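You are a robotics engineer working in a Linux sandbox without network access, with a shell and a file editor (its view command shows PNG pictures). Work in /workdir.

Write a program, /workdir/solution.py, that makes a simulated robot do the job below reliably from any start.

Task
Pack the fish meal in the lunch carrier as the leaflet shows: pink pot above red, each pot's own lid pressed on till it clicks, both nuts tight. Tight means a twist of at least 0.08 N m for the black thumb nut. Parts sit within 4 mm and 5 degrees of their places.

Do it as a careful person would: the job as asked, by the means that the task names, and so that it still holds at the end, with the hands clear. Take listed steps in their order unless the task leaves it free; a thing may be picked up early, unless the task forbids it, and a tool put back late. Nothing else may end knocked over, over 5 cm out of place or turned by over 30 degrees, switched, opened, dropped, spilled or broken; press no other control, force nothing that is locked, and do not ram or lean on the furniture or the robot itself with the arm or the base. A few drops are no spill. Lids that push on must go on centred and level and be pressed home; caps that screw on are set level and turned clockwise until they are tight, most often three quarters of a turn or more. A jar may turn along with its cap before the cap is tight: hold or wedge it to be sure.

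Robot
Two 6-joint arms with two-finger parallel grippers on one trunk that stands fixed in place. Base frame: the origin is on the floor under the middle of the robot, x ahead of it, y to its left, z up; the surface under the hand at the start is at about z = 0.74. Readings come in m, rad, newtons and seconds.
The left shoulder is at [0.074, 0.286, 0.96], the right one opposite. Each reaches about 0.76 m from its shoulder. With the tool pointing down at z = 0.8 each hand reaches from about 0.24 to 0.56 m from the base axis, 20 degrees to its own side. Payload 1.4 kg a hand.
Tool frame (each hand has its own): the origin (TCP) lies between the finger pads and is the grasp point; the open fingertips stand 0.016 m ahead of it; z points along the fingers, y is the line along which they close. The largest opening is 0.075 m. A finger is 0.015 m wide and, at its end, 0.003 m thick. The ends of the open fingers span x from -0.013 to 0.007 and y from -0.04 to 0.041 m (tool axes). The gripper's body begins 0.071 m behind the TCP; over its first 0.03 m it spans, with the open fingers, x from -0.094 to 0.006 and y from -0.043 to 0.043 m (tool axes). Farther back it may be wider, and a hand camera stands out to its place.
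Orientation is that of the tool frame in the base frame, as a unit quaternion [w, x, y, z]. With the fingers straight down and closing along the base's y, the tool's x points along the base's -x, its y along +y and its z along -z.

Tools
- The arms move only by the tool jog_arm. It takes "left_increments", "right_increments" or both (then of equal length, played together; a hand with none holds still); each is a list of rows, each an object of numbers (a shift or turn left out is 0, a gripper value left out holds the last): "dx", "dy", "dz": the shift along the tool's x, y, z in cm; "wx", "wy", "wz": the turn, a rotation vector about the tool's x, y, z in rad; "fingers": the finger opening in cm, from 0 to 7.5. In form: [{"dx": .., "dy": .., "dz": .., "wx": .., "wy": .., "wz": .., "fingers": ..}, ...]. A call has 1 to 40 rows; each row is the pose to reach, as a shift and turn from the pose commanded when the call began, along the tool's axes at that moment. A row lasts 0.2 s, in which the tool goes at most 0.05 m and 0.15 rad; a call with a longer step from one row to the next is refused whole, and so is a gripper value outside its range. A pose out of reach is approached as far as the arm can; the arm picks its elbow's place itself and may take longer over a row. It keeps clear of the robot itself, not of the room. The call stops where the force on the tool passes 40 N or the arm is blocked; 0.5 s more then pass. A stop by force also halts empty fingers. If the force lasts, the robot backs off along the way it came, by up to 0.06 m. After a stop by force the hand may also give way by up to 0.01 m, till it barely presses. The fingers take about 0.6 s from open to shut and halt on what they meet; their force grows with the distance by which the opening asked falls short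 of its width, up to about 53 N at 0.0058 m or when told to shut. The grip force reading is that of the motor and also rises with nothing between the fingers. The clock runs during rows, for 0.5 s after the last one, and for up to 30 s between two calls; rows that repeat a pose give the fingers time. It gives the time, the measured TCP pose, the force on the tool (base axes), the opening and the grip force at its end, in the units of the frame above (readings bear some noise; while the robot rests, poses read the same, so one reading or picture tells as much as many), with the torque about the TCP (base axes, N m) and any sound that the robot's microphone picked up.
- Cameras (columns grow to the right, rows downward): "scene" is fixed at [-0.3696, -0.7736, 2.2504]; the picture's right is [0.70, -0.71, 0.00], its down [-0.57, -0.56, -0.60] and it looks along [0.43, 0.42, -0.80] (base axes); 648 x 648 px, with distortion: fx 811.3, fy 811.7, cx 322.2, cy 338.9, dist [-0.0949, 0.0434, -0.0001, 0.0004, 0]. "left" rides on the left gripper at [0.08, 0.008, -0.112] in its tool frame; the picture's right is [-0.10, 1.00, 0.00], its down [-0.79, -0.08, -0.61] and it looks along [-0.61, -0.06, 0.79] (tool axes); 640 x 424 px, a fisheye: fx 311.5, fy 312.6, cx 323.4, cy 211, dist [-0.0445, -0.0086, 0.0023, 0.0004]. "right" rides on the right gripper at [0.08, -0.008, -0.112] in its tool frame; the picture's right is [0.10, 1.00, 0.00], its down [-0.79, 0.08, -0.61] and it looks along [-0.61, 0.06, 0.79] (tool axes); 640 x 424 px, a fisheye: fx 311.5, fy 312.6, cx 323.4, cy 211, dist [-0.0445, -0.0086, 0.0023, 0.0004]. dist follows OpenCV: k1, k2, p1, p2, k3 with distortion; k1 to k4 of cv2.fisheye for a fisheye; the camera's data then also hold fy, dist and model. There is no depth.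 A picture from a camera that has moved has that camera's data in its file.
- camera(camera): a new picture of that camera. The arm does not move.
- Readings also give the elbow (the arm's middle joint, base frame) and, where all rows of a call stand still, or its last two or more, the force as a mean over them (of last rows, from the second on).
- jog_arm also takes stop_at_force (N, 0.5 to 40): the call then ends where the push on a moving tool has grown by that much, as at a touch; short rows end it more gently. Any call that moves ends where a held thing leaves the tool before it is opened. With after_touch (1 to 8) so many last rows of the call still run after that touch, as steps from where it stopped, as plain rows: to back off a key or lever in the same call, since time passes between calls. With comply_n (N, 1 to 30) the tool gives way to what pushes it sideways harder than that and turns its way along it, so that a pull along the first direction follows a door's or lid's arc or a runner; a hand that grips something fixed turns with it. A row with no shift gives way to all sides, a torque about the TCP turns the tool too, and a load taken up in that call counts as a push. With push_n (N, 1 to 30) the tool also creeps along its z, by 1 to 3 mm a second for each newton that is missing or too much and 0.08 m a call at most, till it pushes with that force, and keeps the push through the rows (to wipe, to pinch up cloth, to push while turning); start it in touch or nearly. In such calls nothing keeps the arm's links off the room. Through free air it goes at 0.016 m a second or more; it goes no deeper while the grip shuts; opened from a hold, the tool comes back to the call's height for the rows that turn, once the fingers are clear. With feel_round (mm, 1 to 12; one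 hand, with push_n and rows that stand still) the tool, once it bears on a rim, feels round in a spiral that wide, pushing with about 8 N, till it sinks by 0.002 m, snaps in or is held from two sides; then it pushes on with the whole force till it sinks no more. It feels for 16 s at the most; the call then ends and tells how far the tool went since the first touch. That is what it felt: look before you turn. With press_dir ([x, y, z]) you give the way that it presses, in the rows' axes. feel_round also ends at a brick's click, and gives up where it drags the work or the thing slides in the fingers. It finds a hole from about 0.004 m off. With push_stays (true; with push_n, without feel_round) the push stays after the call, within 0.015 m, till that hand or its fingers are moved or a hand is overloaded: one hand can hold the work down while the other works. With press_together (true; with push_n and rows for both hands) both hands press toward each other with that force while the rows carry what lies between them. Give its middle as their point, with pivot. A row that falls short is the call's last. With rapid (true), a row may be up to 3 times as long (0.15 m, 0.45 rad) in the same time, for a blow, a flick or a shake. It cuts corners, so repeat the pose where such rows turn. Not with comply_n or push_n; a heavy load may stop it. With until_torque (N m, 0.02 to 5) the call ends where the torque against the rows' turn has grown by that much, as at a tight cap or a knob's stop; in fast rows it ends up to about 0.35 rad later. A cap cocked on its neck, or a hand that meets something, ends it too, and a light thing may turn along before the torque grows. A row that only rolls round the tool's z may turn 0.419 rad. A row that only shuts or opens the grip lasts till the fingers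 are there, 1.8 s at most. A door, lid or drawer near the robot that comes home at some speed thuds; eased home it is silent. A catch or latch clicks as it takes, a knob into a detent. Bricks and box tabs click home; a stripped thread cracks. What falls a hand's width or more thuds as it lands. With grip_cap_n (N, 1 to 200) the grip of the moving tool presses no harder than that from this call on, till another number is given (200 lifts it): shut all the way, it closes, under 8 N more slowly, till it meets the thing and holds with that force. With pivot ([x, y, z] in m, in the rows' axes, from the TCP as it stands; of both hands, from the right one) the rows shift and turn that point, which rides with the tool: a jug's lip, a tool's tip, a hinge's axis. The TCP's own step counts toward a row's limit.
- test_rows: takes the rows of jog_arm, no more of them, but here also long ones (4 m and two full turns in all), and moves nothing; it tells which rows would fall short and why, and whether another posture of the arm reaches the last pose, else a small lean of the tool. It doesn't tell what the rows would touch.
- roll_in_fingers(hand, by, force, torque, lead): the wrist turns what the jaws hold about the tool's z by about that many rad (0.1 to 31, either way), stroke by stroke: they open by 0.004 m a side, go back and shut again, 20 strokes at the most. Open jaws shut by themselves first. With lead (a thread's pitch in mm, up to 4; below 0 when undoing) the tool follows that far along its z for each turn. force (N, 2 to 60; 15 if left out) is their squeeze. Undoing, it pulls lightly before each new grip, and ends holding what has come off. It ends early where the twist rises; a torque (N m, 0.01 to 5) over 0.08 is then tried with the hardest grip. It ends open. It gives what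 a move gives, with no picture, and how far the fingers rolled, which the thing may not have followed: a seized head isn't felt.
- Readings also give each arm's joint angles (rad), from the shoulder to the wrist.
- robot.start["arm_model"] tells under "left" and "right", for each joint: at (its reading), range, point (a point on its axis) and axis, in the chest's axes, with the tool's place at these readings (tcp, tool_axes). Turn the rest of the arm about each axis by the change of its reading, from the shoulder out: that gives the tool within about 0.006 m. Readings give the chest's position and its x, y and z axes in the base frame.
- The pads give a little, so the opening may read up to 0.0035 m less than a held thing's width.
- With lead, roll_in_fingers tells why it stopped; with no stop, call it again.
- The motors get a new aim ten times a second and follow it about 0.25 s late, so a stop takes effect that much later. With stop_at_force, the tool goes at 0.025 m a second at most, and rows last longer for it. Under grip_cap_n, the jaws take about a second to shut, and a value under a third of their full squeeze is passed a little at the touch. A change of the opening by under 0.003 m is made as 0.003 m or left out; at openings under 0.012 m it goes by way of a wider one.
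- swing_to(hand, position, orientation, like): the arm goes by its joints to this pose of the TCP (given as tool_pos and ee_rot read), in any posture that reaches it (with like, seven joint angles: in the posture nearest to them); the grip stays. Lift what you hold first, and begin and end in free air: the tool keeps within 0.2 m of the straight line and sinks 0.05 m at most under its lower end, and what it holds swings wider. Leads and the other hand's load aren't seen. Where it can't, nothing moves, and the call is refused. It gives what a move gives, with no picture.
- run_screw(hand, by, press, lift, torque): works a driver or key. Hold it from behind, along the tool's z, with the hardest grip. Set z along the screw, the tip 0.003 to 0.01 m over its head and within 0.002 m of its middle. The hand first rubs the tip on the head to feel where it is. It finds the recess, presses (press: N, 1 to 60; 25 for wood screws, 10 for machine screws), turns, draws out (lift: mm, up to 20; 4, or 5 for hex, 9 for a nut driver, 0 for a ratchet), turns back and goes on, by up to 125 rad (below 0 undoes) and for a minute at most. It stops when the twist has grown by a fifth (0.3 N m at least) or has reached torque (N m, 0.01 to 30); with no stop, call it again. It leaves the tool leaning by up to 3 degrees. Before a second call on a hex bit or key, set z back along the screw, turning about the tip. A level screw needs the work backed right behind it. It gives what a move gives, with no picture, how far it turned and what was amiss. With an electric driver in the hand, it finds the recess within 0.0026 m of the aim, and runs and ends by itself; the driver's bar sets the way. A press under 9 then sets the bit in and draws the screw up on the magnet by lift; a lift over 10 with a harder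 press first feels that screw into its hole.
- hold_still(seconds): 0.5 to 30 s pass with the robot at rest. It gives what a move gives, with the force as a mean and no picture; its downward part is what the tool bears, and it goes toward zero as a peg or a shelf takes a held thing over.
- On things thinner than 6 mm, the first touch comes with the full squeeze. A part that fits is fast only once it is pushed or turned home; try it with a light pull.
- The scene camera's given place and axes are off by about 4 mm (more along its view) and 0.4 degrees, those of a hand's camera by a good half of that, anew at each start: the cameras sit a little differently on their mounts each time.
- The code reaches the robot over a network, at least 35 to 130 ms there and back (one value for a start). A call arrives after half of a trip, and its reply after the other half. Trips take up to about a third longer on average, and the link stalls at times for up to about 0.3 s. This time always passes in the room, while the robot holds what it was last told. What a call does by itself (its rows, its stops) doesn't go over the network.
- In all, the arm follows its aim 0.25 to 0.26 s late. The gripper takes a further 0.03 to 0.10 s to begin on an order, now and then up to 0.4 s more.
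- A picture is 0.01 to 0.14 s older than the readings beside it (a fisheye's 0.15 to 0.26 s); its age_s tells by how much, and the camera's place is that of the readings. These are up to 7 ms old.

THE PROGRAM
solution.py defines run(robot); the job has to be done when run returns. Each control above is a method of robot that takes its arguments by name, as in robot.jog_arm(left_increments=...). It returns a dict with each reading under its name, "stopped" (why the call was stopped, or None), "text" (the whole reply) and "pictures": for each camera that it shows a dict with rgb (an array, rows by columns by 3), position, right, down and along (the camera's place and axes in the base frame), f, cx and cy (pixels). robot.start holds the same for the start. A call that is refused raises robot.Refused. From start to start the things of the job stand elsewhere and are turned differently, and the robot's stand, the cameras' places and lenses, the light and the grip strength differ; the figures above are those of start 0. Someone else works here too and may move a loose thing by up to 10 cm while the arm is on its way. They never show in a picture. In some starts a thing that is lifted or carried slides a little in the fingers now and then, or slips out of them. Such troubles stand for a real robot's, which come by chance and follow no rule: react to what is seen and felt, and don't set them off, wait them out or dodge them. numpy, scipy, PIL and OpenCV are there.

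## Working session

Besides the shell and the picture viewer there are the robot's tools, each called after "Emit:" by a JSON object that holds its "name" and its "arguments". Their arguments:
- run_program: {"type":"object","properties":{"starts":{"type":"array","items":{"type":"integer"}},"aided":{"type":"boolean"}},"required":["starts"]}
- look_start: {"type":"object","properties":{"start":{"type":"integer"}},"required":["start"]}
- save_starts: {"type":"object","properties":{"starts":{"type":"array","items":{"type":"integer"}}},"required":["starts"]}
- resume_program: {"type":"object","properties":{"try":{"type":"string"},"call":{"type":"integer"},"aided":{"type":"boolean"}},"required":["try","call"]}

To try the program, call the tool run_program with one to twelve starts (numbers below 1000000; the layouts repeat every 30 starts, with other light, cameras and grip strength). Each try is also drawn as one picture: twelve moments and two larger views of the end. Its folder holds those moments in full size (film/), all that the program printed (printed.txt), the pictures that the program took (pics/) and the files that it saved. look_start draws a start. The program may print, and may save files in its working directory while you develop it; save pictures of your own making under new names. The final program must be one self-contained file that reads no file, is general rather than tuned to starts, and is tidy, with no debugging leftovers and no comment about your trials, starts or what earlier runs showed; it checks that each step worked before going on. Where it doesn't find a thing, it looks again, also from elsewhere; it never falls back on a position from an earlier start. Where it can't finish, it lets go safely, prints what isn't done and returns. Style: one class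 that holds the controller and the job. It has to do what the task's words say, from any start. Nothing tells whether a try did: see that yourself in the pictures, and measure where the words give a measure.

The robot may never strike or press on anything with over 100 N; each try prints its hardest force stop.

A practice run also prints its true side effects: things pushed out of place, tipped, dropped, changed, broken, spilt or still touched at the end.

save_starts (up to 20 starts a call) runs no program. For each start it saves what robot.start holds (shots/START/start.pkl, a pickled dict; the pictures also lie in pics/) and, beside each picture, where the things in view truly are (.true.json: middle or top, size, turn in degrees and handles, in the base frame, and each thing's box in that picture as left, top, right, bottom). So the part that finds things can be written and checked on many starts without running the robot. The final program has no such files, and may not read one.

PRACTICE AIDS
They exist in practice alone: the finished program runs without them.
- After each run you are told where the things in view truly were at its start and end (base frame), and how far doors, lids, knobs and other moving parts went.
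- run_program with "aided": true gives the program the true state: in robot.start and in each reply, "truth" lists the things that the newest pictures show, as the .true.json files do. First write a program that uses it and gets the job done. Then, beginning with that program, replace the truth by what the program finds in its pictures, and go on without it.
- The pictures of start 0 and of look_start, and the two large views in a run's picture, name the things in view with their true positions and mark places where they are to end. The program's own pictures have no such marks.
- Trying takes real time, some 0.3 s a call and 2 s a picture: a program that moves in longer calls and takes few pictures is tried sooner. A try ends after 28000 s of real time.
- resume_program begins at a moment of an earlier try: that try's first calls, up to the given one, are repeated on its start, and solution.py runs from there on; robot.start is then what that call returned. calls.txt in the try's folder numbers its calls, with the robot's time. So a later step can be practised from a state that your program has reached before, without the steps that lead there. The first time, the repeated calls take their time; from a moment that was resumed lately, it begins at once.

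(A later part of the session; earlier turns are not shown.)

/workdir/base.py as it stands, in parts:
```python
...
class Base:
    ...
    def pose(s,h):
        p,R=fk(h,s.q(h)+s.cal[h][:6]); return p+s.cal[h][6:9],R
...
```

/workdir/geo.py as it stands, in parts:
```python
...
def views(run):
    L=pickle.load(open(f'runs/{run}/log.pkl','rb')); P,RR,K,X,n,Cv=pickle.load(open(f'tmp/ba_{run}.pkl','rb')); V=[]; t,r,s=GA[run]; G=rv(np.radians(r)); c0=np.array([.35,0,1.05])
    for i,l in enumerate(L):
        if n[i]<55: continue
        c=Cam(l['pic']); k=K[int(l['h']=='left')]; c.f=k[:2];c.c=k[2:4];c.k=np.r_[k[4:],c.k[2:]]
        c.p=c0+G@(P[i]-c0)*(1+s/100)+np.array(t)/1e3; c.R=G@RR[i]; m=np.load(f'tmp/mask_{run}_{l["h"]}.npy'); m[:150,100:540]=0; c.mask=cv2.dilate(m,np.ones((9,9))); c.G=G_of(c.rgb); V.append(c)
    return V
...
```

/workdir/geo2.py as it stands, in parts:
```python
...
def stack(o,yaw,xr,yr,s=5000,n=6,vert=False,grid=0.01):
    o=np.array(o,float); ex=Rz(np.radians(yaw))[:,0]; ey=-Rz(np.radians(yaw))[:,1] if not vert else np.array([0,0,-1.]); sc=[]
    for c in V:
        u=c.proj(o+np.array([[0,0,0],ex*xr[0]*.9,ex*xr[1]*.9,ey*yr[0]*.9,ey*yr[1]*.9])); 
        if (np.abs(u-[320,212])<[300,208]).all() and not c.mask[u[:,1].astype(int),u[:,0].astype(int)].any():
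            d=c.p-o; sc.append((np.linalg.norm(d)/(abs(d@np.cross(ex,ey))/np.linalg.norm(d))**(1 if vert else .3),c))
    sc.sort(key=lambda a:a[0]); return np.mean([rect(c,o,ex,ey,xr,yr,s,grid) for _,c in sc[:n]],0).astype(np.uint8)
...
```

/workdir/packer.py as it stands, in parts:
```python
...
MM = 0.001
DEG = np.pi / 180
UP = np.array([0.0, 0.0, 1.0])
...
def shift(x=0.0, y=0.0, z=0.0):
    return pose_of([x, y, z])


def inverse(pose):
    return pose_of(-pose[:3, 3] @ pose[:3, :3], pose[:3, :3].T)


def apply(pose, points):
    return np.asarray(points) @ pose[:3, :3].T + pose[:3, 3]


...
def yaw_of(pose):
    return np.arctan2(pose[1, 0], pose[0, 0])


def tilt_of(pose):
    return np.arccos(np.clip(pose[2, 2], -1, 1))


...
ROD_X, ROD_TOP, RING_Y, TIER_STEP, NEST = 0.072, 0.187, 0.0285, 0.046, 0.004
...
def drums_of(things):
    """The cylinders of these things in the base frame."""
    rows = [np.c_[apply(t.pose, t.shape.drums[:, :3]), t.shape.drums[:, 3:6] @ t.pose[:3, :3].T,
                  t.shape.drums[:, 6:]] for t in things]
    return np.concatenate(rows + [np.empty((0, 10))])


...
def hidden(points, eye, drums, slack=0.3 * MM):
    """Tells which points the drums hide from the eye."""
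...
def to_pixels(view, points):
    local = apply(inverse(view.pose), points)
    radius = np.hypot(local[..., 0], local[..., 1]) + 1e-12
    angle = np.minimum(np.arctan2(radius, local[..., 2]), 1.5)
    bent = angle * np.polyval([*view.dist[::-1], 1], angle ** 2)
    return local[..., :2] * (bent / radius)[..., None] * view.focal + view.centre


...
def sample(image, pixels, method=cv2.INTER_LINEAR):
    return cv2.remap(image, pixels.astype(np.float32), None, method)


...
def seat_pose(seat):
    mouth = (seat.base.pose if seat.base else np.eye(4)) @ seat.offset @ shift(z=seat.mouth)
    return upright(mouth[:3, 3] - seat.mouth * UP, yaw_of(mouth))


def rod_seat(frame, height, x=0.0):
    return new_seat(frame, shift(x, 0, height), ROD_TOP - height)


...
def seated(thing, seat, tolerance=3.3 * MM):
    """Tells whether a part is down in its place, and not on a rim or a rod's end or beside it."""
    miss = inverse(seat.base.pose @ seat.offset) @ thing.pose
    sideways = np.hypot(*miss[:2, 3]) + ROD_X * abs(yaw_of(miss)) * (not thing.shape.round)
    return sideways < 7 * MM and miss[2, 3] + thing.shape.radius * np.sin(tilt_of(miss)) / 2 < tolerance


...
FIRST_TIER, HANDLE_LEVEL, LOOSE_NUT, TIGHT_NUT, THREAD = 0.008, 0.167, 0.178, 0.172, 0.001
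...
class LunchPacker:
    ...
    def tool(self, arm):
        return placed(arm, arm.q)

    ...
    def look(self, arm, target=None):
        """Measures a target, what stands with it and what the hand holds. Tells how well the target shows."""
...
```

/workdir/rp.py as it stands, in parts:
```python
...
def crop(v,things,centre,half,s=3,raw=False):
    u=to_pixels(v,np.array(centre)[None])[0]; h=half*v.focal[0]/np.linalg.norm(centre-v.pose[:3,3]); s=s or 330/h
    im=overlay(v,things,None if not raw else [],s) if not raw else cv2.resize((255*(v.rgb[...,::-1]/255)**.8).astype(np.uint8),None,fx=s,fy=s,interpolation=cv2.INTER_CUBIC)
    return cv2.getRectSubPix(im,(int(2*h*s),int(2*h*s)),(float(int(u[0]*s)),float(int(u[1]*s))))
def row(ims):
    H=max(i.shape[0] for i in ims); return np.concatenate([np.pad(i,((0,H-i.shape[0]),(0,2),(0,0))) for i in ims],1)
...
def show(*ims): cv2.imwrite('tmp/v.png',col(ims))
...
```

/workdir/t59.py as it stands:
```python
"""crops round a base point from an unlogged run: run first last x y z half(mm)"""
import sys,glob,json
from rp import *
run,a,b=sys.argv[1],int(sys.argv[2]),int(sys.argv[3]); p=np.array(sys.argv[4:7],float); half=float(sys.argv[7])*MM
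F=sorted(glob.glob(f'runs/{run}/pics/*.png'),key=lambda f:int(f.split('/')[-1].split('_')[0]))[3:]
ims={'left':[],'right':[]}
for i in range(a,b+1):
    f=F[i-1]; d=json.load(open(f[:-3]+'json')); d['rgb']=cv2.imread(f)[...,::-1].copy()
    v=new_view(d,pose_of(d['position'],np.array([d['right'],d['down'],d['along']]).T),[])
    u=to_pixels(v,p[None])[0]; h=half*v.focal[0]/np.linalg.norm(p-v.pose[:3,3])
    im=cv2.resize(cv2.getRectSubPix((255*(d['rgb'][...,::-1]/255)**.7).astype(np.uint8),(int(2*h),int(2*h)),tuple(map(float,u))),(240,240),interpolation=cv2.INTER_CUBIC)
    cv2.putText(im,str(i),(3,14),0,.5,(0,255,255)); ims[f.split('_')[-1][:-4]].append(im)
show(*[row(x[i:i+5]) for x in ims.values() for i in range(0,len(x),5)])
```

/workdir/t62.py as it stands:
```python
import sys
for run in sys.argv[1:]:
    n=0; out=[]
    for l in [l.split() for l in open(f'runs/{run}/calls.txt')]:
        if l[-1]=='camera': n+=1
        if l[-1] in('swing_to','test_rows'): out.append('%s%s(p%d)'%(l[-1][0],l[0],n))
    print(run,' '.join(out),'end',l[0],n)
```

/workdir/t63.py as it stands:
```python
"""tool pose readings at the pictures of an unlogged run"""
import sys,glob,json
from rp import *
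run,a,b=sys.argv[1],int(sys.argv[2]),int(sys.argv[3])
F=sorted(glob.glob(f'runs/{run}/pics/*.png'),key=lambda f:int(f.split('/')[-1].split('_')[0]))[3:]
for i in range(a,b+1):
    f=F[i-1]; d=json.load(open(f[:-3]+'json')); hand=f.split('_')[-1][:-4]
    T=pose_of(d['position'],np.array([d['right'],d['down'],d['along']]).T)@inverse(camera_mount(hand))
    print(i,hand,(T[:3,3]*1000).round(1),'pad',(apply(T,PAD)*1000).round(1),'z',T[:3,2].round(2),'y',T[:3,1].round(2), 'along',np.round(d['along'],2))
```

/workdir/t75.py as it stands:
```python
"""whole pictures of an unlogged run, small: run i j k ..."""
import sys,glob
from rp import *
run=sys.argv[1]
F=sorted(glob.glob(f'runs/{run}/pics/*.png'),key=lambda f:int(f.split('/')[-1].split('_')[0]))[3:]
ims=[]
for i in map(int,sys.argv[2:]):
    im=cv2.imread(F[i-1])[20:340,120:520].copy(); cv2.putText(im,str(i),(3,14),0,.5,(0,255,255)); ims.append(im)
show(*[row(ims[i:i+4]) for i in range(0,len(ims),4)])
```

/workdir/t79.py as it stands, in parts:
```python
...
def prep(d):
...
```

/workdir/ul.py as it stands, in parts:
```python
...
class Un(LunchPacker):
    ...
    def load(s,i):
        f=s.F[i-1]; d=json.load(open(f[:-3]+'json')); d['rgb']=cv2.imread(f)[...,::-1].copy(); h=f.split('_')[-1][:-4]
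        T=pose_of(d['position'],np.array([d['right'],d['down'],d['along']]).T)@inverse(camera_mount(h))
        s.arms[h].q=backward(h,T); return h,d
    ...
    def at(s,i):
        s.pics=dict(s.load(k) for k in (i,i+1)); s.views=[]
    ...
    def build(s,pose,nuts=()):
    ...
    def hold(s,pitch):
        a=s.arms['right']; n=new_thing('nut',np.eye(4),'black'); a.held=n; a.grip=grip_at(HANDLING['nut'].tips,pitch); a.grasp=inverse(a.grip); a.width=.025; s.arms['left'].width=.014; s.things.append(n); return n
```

```bash
cd /workdir && cat > t81.py <<'E'
from ul import *
run,first='030_start75',274
u=Un(run); a=u.arms['right']; pose,grasp,pitch=pickle.load(open(f'tmp/un_{run}_{first}.pkl','rb'))
u.build(pose,[]); n=u.hold(pitch); a.grasp=grasp; A=[];B=[]
seat=rod_seat(u.stack[0],LOOSE_NUT,-ROD_X)
for i in range(first,288,2):
    if i==286:
        u.at(282); n.pose=shift(z=MM)@u.tool(a)@a.grasp; a.held=None; a.width=.033
    u.at(i); s=u.look(a,n if i==286 else u.stack[0]); miss=(n.pose-seat_pose(seat))[:3,3]*1e3
    print(i,'%.2f'%s,'miss',miss,'lat %.1f'%(miss@u.tool(a)[:3,1]),u.stack[0].pose[:3,3]*1e3,'yaw %.1f tilt %.1f'%(yaw_of(u.stack[0].pose)/DEG,tilt_of(u.stack[0].pose)/DEG),seated(n,seat),tilt_of(n.pose)/DEG,(inverse(seat.base.pose@seat.offset)@n.pose)[:3,3]*1e3)
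    c=apply(u.stack[0].pose,[-ROD_X,0,.185])
    A.append(crop(u.views[0],u.things,c,.03,None)); B.append(crop(u.views[1],u.things,c,.03,None))
show(row(A[-3:]),row(B[-3:]))
E
python3 t81.py
```

```text
274 0.35 miss [ 3.3  -1.02 28.51] lat -2.8 [337.57  25.17 742.6 ] yaw -46.2 tilt 1.1 False 0.6362715773377281 [ 2.65  1.81 28.55]
276 0.35 miss [ 0.41  0.55 19.68] lat -0.4 [338.09  25.38 741.87] yaw -46.3 tilt 1.0 False 0.2586838326669884 [-0.24  0.81 19.67]
278 0.36 miss [-0.06  0.48 13.75] lat 0.0 [338.25  24.68 743.23] yaw -46.4 tilt 0.8 False 0.39594851349966753 [-0.42  0.34 13.74]
280 0.35 miss [-1.75  1.35 13.38] lat 1.5 [340.18  23.75 740.07] yaw -46.3 tilt 0.5 False 0.2700143909628344 [-2.2  -0.3  13.37]
282 0.39 miss [ 0.57 -0.08  0.53] lat -0.5 [338.79  22.71 741.72] yaw -46.6 tilt 0.3 True 0.42452489810438615 [0.47 0.33 0.53]
284 0.37 miss [ 0.55 -0.41  6.02] lat -0.4 [336.51  24.1  742.24] yaw -45.2 tilt 0.3 False 0.44304102591274785 [0.69 0.08 6.02]
286 0.40 miss [ 3.4  -0.65  0.26] lat -3.2 [337.87  21.18 742.78] yaw -44.8 tilt 1.1 True 0.8454874793843085 [2.7  1.93 0.21]
```

View /workdir/tmp/v.png

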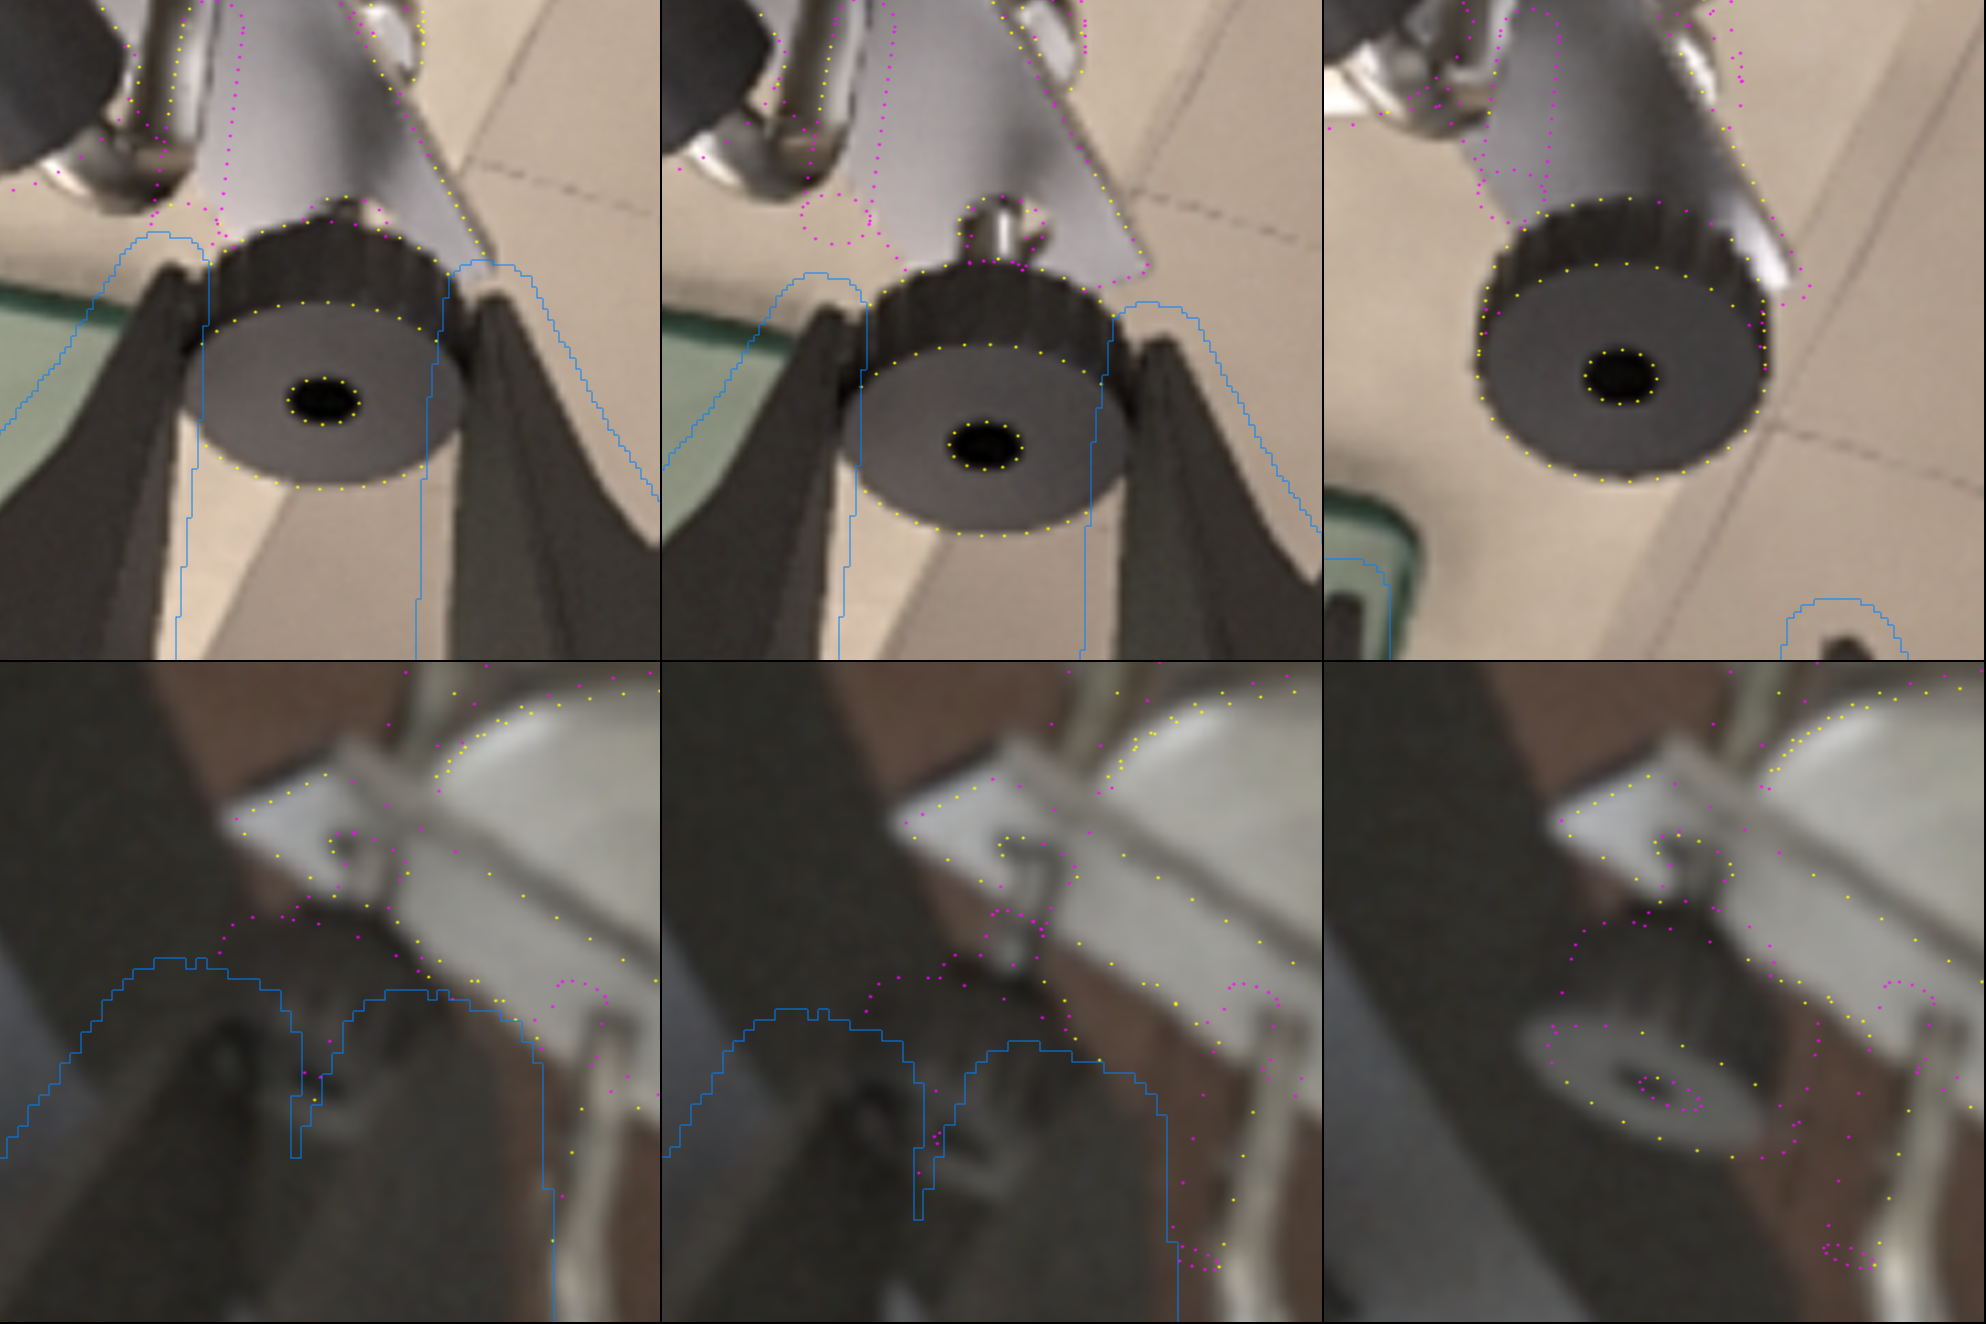

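```bash
cd /workdir && cat > t82.py <<'E'
from t79 import *
def unit(v): return v/np.linalg.norm(v)
def rod_shift(top,own,aside,drums,K=1,WI=.2,WO=.3,PR=.02,damp=.15,mode=0):
    across=unit(np.cross(top-own.pose[:3,3],UP)); sight=unit((top-aside.pose[:3,3])*(1,1,0))
    axis=top-np.arange(1,15,.5)[:,None]*MM*UP; axis=axis[~hidden(axis,own.pose[:3,3],drums)]
    if len(axis)<8: return np.zeros(3),len(axis)
    columns,steps=np.arange(-48,49)/4,np.arange(-22,23)/4
    colours=sample(np.float32(own.rgb),to_pixels(own,axis[:,None]+columns[:,None]*MM*across),cv2.INTER_CUBIC)
    slope=np.linalg.norm(np.median(np.gradient(colours,axis=1),axis=0),axis=1)
    off=np.abs(columns-steps[:,None])
    w=np.exp(-((off-2.6)/.45)**2/2)+WI*(off<2.2)-WO*((off>3.5)&(off<6))
    s=steps[(w@(slope/(slope+K))-PR*steps**2).argmax()]*MM
    if mode==0: return s*across,len(axis)
    c=sight@across; al=np.cross(UP,across)
    return s*(across+al*(sight@al)*c/(c*c+damp)),len(axis)
E_=[prep(d) for d in D]
for mode,damp,K,PR in ((0,0,1,.02),(1,.05,1,.02),(1,.3,1,.02),(0,0,.5,.02),(0,0,1,.05),(0,0,2,.05)):
    r=[];o=[];bad=[];cs=[]
    for e in E_:
        d,n=rod_shift(e.top,*e.views,drums_of([t for t in e.things if t is not e.F]),K=K,PR=PR,mode=mode,damp=damp)
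        a=across(e.views[0],e.top); b=np.cross(UP,a)
        if e.true is None: o.append((round(d@a/MM,1),round(d@b/MM,1))); continue
        t=e.true-e.top; r.append((t@a,t@b,(t-d)@a,(t-d)@b,n*MM))
        cs.append(abs(unit((e.top-e.views[1].pose[:3,3])*(1,1,0))@a))
        if np.hypot((t-d)@a,(t-d)@b)>2.4*MM: bad.append((e.tag[0][9:],*e.tag[1:3],n,*np.round(np.array(r[-1][:4])/MM,1)))
    r=np.array(r)/MM; print(mode,damp,K,PR,'rms',np.sqrt((r**2).mean(0))[:4],'n<8',(r[:,4]<8).sum(),'within1.5',(np.hypot(r[:,0],r[:,1])<1.5).mean().round(2),(np.hypot(r[:,2],r[:,3])<1.5).mean().round(2),o[:3]); print('   ',bad)
print(np.percentile(cs,[0,10,25,50,75]))
E
python3 t82.py | sed 's/np.float64//g; s/[()]//g'
```

```text
0 0 1 0.02 rms [1.02 1.21 0.65 1.21] n<8 0 within1.5 0.63 0.7 [-3.2, -0.0, -3.0, 0.0, -4.0, 0.0]
    ['16', 2, 3, 28, 0.1, -2.4, 0.8, -2.4, '30', 2, 4, 28, -1.6, 3.7, 0.1, 3.7, '34', 1, 4, 27, -0.2, 2.8, 0.3, 2.8, '37', 1, 4, 28, -0.7, -2.9, -0.2, -2.9, '15', 2, 2, 28, 0.9, 2.9, 0.6, 2.9, '19', 1, 3, 28, -0.9, -2.4, -0.9, -2.4, '36', 1, 3, 28, -1.0, 2.8, -0.8, 2.8]
1 0.05 1 0.02 rms [1.02 1.21 0.65 1.45] n<8 0 within1.5 0.63 0.67 [-3.2, -4.0, -3.0, -3.5, -4.0, -4.7]
    ['16', 1, 3, 18, -0.7, 2.1, -0.2, 2.7, '16', 1, 4, 16, -1.2, 1.8, -0.4, 2.7, '16', 2, 2, 28, -0.0, -1.6, 0.5, -2.6, '16', 2, 3, 28, 0.1, -2.4, 0.8, -3.9, '16', 2, 4, 28, 0.0, -1.5, 0.5, -2.5, '30', 2, 4, 28, -1.6, 3.7, 0.1, 5.2, '34', 1, 3, 28, -0.5, 1.9, -0.0, 2.6, '34', 1, 4, 27, -0.2, 2.8, 0.3, 3.5, '37', 1, 4, 28, -0.7, -2.9, -0.2, -2.5, '43', 1, 2, 28, -2.5, 1.0, -0.5, 3.4, '43', 1, 3, 28, -1.9, 1.0, -0.2, 3.1, '15', 2, 2, 28, 0.9, 2.9, 0.6, 2.7, '19', 1, 3, 28, -0.9, -2.4, -0.9, -2.4, '36', 1, 3, 28, -1.0, 2.8, -0.8, 3.0, '43', 1, 4, 28, -2.2, 1.8, -0.7, 3.7]
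1 0.3 1 0.02 rms [1.02 1.21 0.65 1.31] n<8 0 within1.5 0.63 0.69 [-3.2, -2.4, -3.0, -2.2, -4.0, -2.9]
    ['16', 2, 3, 28, 0.1, -2.4, 0.8, -3.0, '30', 2, 4, 28, -1.6, 3.7, 0.1, 4.8, '34', 1, 4, 27, -0.2, 2.8, 0.3, 3.2, '37', 1, 4, 28, -0.7, -2.9, -0.2, -2.6, '43', 1, 2, 28, -2.5, 1.0, -0.5, 2.5, '15', 2, 2, 28, 0.9, 2.9, 0.6, 2.8, '19', 1, 3, 28, -0.9, -2.4, -0.9, -2.4, '36', 1, 3, 28, -1.0, 2.8, -0.8, 2.9, '43', 1, 4, 28, -2.2, 1.8, -0.7, 3.0]
0 0 0.5 0.02 rms [1.02 1.21 0.66 1.21] n<8 0 within1.5 0.63 0.7 [-3.2, -0.0, -3.0, 0.0, -4.0, 0.0]
    ['16', 2, 3, 28, 0.1, -2.4, 1.1, -2.4, '30', 2, 4, 28, -1.6, 3.7, 0.1, 3.7, '34', 1, 4, 27, -0.2, 2.8, 0.6, 2.8, '37', 1, 4, 28, -0.7, -2.9, -0.2, -2.9, '15', 2, 2, 28, 0.9, 2.9, 0.6, 2.9, '19', 1, 3, 28, -0.9, -2.4, -0.9, -2.4, '36', 1, 3, 28, -1.0, 2.8, -0.8, 2.8]
0 0 1 0.05 rms [1.02 1.21 0.65 1.21] n<8 0 within1.5 0.63 0.7 [-3.2, -0.0, -3.0, 0.0, -3.8, -0.0]
    ['16', 2, 3, 28, 0.1, -2.4, 0.8, -2.4, '30', 2, 4, 28, -1.6, 3.7, 0.1, 3.7, '34', 1, 4, 27, -0.2, 2.8, 0.3, 2.8, '37', 1, 4, 28, -0.7, -2.9, -0.2, -2.9, '15', 2, 2, 28, 0.9, 2.9, 0.6, 2.9, '19', 1, 3, 28, -0.9, -2.4, -0.9, -2.4, '36', 1, 3, 28, -1.0, 2.8, -0.8, 2.8]
0 0 2 0.05 rms [1.02 1.21 0.66 1.21] n<8 0 within1.5 0.63 0.69 [-3.2, -0.0, -3.0, 0.0, -3.8, -0.0]
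    ['16', 2, 3, 28, 0.1, -2.4, 0.8, -2.4, '30', 2, 4, 28, -1.6, 3.7, 0.1, 3.7, '34', 1, 4, 27, -0.2, 2.8, 0.3, 2.8, '37', 1, 4, 28, -0.7, -2.9, -0.2, -2.9, '15', 2, 2, 28, 0.9, 2.9, 0.6, 2.9, '19', 1, 3, 28, -0.9, -2.4, -1.1, -2.4, '36', 1, 3, 28, -1.0, 2.8, -0.8, 2.8]
[0.01 0.07 0.25 0.58 0.76]
```

```bash
cd /workdir && cat runs/030_start72/printed.txt runs/030_start77/printed.txt runs/030_start73/printed.txt | cut -c1-110; python3 t62.py 030_start72 030_start77 030_start73
```

```text
Trying again: stopped in row 4 (left hand): the held thing left the tool; the commanded pose is now the measur
Trying again: the handle does not sit in its place
Trying again: the black nut does not go in
The lunch carrier is packed.
Trying again: the cover is not where it was
Trying again: the handle does not sit in its place
The lunch carrier is packed.
Trying again: the black nut is not in the fingers as it should be
Trying again: the arm fell short of a pose
The lunch carrier is packed.
030_start72 s1(p0) s2(p0) t45(p16) t46(p16) s68(p19) t90(p27) t91(p27) t135(p33) t221(p49) t299(p65) t366(p81) t437(p97) t507(p115) t608(p137) t673(p153) t738(p169) t816(p189) t953(p225) t1036(p245) t1100(p261) s1367(p337) t1369(p337) t1497(p373) t1498(p373) t1499(p373) t1533(p379) t1534(p379) t1535(p379) t1567(p385) t1863(p439) s2174(p533) t2193(p535) end 2475 581
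030_start77 s1(p0) s2(p0) t45(p16) t46(p16) t93(p22) t185(p42) t269(p60) t329(p76) t330(p76) t331(p76) t369(p82) t438(p100) t531(p124) t657(p156) t731(p174) t807(p196) t808(p196) t809(p196) t846(p202) t913(p220) t1021(p248) t1112(p268) s1116(p269) t1138(p277) t1198(p293) s1279(p315) t1281(p315) t1374(p341) t1375(p341) t1376(p341) t1608(p381) end 1925 433
030_start73 s1(p0) s2(p0) t45(p16) t46(p16) t92(p22) t192(p44) t294(p64) t357(p80) t425(p96) t492(p114) t570(p132) t646(p150) t732(p172) t799(p188) t800(p188) t801(p188) t833(p194) t907(p214) t980(p232) t1044(p248) t1132(p270) t1133(p270) t1134(p270) s1155(p274) t1172(p276) t1173(p276) t1174(p276) t1206(p282) t1458(p326) s1727(p372) end 1791 380
```

```bash
cd /workdir && python3 t63.py 030_start72 262 373 | grep right | cut -c1-70 | awk '{printf "%s %s %s %s | ",$1,$3,$4,$5; if(NR%4==0)print ""}'; python3 t75.py 030_start72 266 274 276 277 286 288 289 334 335 336 337 338
```

```text
262 [ 273.1 -220.3 | 263 [ 271.9 -226. | 264 [ 272.8 -226. | 265 [ 270.3 -228.3 | 
266 [356.6 -0.5 995.6] | 268 [361.6 6.5 985.7] | 270 [362.4 4.7 980.3] | 272 [363.6 4.6 976.4] | 
274 [362. 7.1 977.3] | 276 [363.2 7.1 975. | 278 [362. 5.7 989. | 280 [362.2 5.6 988.9] | 
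282 [362.1 5.1 982.2] | 284 [363.5 4.1 978.6] | 286 [363. 6.7 978.1] | 288 [362.6 7.3 976.6] | 
290 [362.5 8.6 973.9] | 292 [360.5 4.5 987. | 294 [362.4 4.5 986.2] | 296 [363.1 5. 980.4] | 
298 [363.9 4.4 977.9] | 300 [363.9 2.7 977.5] | 302 [363.7 4.3 978.3] | 304 [363.9 4.9 978.9] | 
306 [364.4 4.4 972.5] | 308 [363.4 5. 986.7] | 310 [360.2 7.2 986.3] | 312 [361.3 7.3 981.9] | 
314 [361.6 5.5 977.6] | 316 [361.3 6.9 978.2] | 318 [362.3 9.1 973.8] | 320 [361.1 7.9 987.2] | 
322 [362.9 2.3 986.2] | 324 [365.4 2.8 983.5] | 326 [365.2 1.5 976.8] | 328 [364.3 3.6 977.8] | 
330 [362.8 4.9 977.1] | 332 [363.7 4.3 978.6] | 334 [364.3 3.3 957.1] | 336 [364.8 1.4 982.9] | 
338 [ 364.1 3.4 | 340 [362. 4.6 972.3] | 342 [360.6 6.4 957. | 344 [360. 4.7 971.9] | 
345 [360.2 4.6 990.4] | 346 [359.9 7.2 990.8] | 348 [361.6 8.5 985.2] | 350 [360.5 7.5 978.9] | 
352 [361.8 6.9 978.4] | 354 [362.8 6.3 971.8] | 356 [362.2 4.3 984. | 358 [362.4 7.1 985.8] | 
360 [360.3 8. 981. | 362 [362.8 5.8 977.7] | 364 [361.6 6.3 977.6] | 366 [361.6 6.8 975.2] | 
368 [362.6 6.8 977.1] | 370 [362.8 5.6 956.5] | 372 [363.9 5. 981.7] | 
```

View /workdir/tmp/v.png

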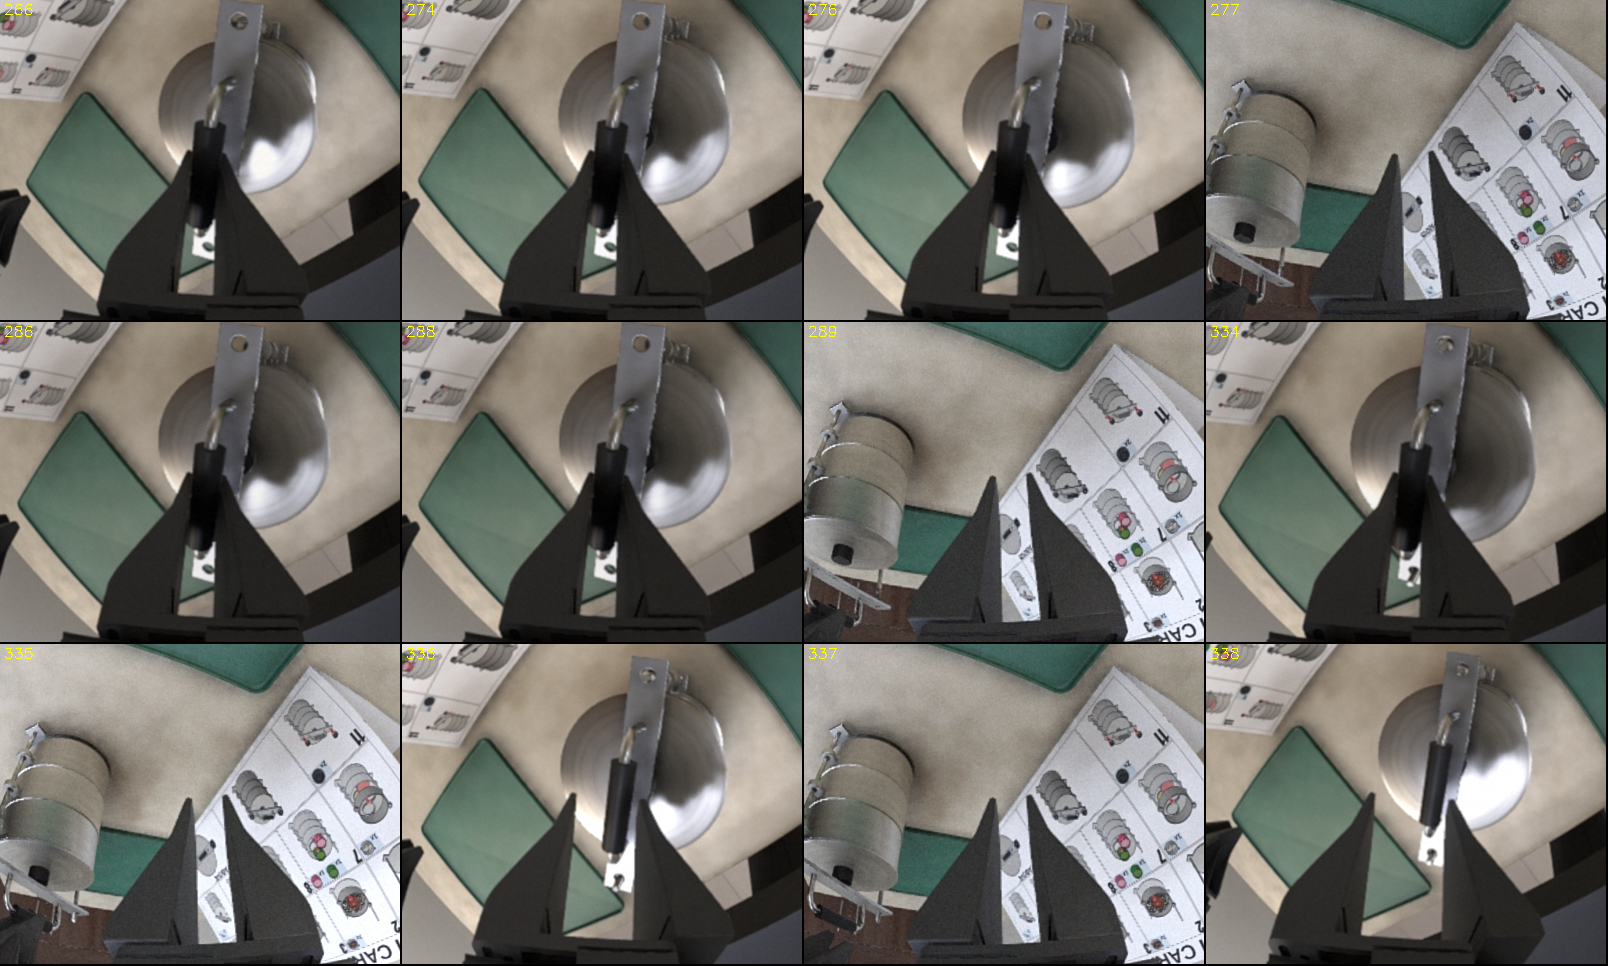

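```bash
cd /workdir && python3 t63.py 030_start72 440 580 | grep right | awk '{printf "%s %s %s %s | ",$1,$3,$4,$5; if(NR%5==0)print ""}'; python3 t63.py 030_start72 450 450
```

```text
440 [ 375.4 -352.4 | 441 [ 376.5 -352.5 | 442 [ 372.9 -352.9 | 443 [ 371.2 -352.2 | 444 [327.5 57.1 964.1] | 
446 [326.5 61.1 965.9] | 448 [326.7 62.4 956.7] | 450 [326.8 61.4 954.5] | 452 [328.3 61.3 954.5] | 454 [327.9 61.8 954.4] | 
456 [326.8 61. 949.5] | 458 [328.3 62.5 967.3] | 460 [327.1 62. 961.5] | 462 [326.8 62. 957.8] | 464 [326.3 61.3 954.9] | 
466 [327.8 60.8 956.3] | 468 [327. 61.3 949.2] | 470 [329.4 62.1 964.5] | 472 [328.3 60.1 962.7] | 474 [327.7 59.1 957. | 
476 [328.6 60.1 955.7] | 478 [328.8 58.1 954.6] | 480 [328.5 60.4 955. | 482 [326.8 61. 954.3] | 484 [326.2 60.7 941.6] | 
486 [323.4 60.1 947.7] | 488 [325.3 61.1 972.4] | 490 [325. 63.6 962. | 492 [325.5 62.4 957.9] | 494 [325.5 62.3 955.2] | 
496 [326.5 62.6 956.9] | 498 [325.9 63.4 952. | 500 [324.2 62.6 954.4] | 502 [325.9 63.4 950.7] | 504 [327.1 62.2 967.7] | 
506 [327.4 57.2 962.6] | 508 [328.1 58. 956.8] | 510 [328.5 58.9 955. | 512 [327.7 57.6 955.9] | 514 [328. 58.6 954.6] | 
516 [326.9 59.4 953.8] | 518 [327.9 58.7 950.5] | 520 [323.7 62.2 962. | 522 [324.9 65. 963.1] | 524 [323. 64.3 959. | 
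526 [324.6 65.8 954.4] | 528 [326.2 63.3 953.7] | 530 [326.8 63.8 950.7] | 532 [325.3 62. 966.1] | 534 [ 372.5 -350.6 | 
535 [ 370.5 -352.6 | 536 [ 370.8 -349.9 | 537 [ 371.9 -349.6 | 538 [ 369.2 -348.8 | 539 [ 368.4 -347.6 | 
540 [328.7 58.3 968.5] | 542 [325.2 62.1 964.5] | 544 [327.7 59.3 959.6] | 546 [327.2 60.3 956.5] | 548 [325.6 60.8 955.6] | 
550 [326.1 59.4 942.6] | 552 [324. 60.1 943. | 554 [326.2 57.9 970.7] | 557 [ 309.6 -256.2 | 559 [ 309.8 -256.4 | 
561 [ 309.5 -256.7 | 563 [ 309.4 -256.7 | 565 [ 309.4 -256.8 | 567 [ 309.3 -256.8 | 569 [ 309.2 -256.9 | 
571 [ 309.3 -256.9 | 573 [ 309.3 -256.8 | 575 [ 309.3 -256.8 | 577 [ 309.3 -256.9 | 579 [ 309.2 -256.9 | 
450 right [326.8  61.4 954.5] pad [325.2  66.9 939.5] z [-0.12  0.39 -0.91] y [-0.94 -0.34 -0.02] along [-0.35  0.81 -0.47]
```

```bash
cd /workdir && python3 t59.py 030_start72 446 487 0.325 0.066 0.935 28
```

```text
(no output)
```

View /workdir/tmp/v.png

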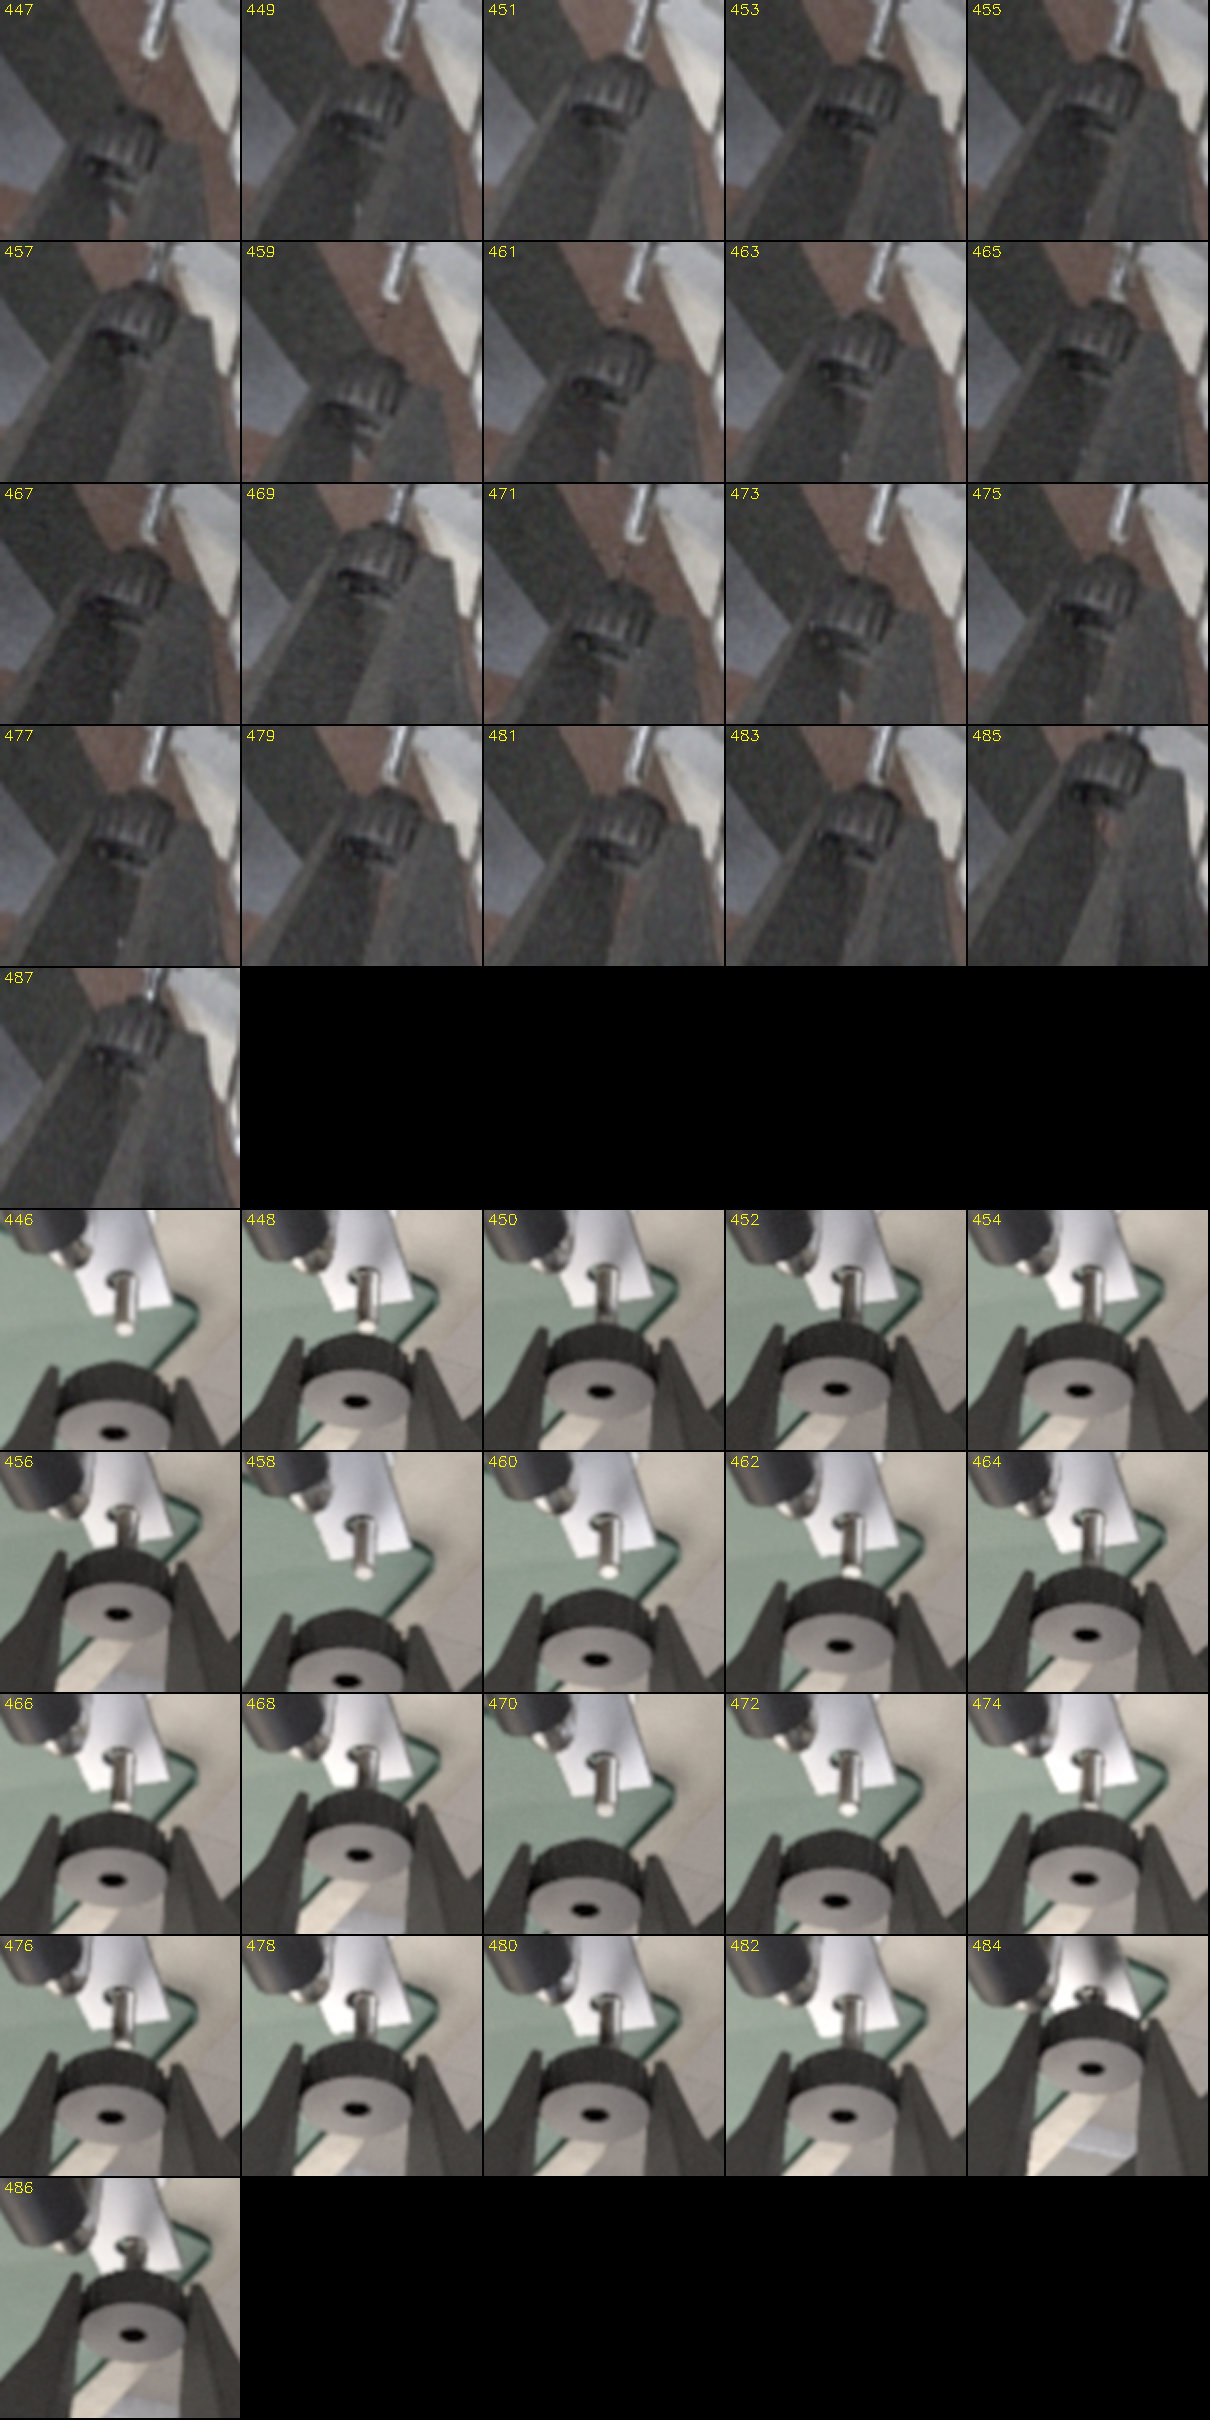

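```bash
cd /workdir && python3 - <<'E'
import pickle,numpy as np
r=sum([pickle.load(open(f'tmp/seq{p}.pkl','rb')) for p in (0,1)],[])
z=np.array([x[4] for x in r]); z=z[np.isfinite(z)]; print(len(z),np.percentile(z,[0,1,5,50,95,99,100]).round(1))
E
python3 t62.py 026_start23; cat runs/026_start23/printed.txt | cut -c1-100
```

```text
296 [-6.1 -4.  -2.1 -0.1  1.2  2.2  3.8]
026_start23 s1(p0) s2(p0) t45(p16) t46(p16) t93(p22) t199(p44) t276(p60) t341(p76) t405(p92) t489(p112) t578(p130) t658(p150) t731(p166) t792(p182) t871(p200) t964(p220) t1034(p238) t1105(p256) s1196(p278) t1243(p294) t1488(p336) t1489(p336) t1490(p336) t1491(p336) t1492(p336) t1493(p336) t1494(p336) s1583(p358) s1607(p362) s1630(p366) s1653(p370) s1677(p374) s1700(p378) s1724(p382) end 1728 382
Trying again: the black nut is not where it was
Trying again: the fingers missed the nut
Trying again: the fingers missed the nut
Trying again: the fingers missed the nut
Trying again: the fingers missed the nut
Trying again: the fingers missed the nut
Trying again: the fingers missed the nut
Trying again: the fingers missed the nut
Stopped: a step keeps going wrong
Not done: black nut
```

```bash
cd /workdir && python3 - <<'E'
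import pickle,numpy as np
r=sum([pickle.load(open(f'tmp/seq{p}.pkl','rb')) for p in (0,1)],[])
print([(x[0],x[1],x[2],round(x[3],1),round(x[4],1)) for x in r if abs(x[4])>2.5])
E
python3 t63.py 026_start23 257 278 | grep right | cut -c1-100
```

```text
[('024_start30', 2, 4, np.float64(0.1), np.float64(-2.8)), ('024_start34', 1, 5, np.float64(-2.7), np.float64(-2.7)), ('024_start34', 1, 11, np.float64(-0.3), np.float64(-2.6)), ('024_start37', 1, 1, np.float64(3.1), np.float64(3.1)), ('024_start37', 1, 2, np.float64(3.8), np.float64(3.8)), ('024_start37', 2, 1, np.float64(-5.0), np.float64(-5.0)), ('024_start37', 2, 2, np.float64(-4.4), np.float64(-4.4)), ('024_start37', 2, 6, np.float64(-6.1), np.float64(-6.1)), ('024_start37', 2, 8, np.float64(-3.8), np.float64(-3.4)), ('024_start37', 2, 9, np.float64(-2.8), np.float64(-2.7)), ('024_start37', 2, 10, np.float64(-2.5), np.float64(-2.5)), ('024_start37', 2, 12, np.float64(-4.0), np.float64(-4.0)), ('023_start15', 2, 5, np.float64(-1.8), np.float64(-2.7))]
257 right [ 289.6 -351.4  812.5] pad [ 285.5 -351.1  797. ] z [-0.19  0.02 -0.98] y [0.   1.   0.02]
258 right [ 286.5 -352.1  777.3] pad [ 282.4 -351.8  761.8] z [-0.2   0.02 -0.98] y [0.   1.   0.02]
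259 right [ 291.  -353.5  758. ] pad [ 287.1 -353.2  742.5] z [-0.19  0.01 -0.98] y [0.   1.   0.01]
260 right [ 279.9 -350.9  772.5] pad [ 275.2 -350.5  757.2] z [-0.23  0.02 -0.97] y [0.   1.   0.02]
261 right [287.9  66.3 961.9] pad [293.4  67.  946.8] z [ 0.29  0.06 -0.96] y [-0.27 -0.95 -0.14] al
263 right [283.6  68.7 964.9] pad [289.6  69.7 950. ] z [ 0.32  0.08 -0.94] y [-0.28 -0.95 -0.17] al
265 right [283.9  68.  961.8] pad [290.2  68.9 947.1] z [ 0.34  0.07 -0.94] y [-0.29 -0.94 -0.18] al
267 right [284.4  68.2 959.6] pad [290.6  69.3 944.9] z [ 0.33  0.08 -0.94] y [-0.28 -0.94 -0.18] al
269 right [285.6  67.2 955.7] pad [292.1  68.  941.1] z [ 0.35  0.07 -0.93] y [-0.28 -0.94 -0.18] al
271 right [283.1  68.4 956.9] pad [289.5  69.3 942.2] z [ 0.34  0.08 -0.94] y [-0.29 -0.94 -0.18] al
273 right [285.2  67.7 959. ] pad [291.6  68.8 944.3] z [ 0.34  0.09 -0.94] y [-0.28 -0.94 -0.19] al
275 right [286.7  68.5 949.3] pad [293.1  69.6 934.6] z [ 0.34  0.09 -0.94] y [-0.28 -0.94 -0.19] al
277 right [286.9  68.6 979.5] pad [293.3  69.7 964.8] z [ 0.34  0.09 -0.94] y [-0.28 -0.94 -0.19] al
```

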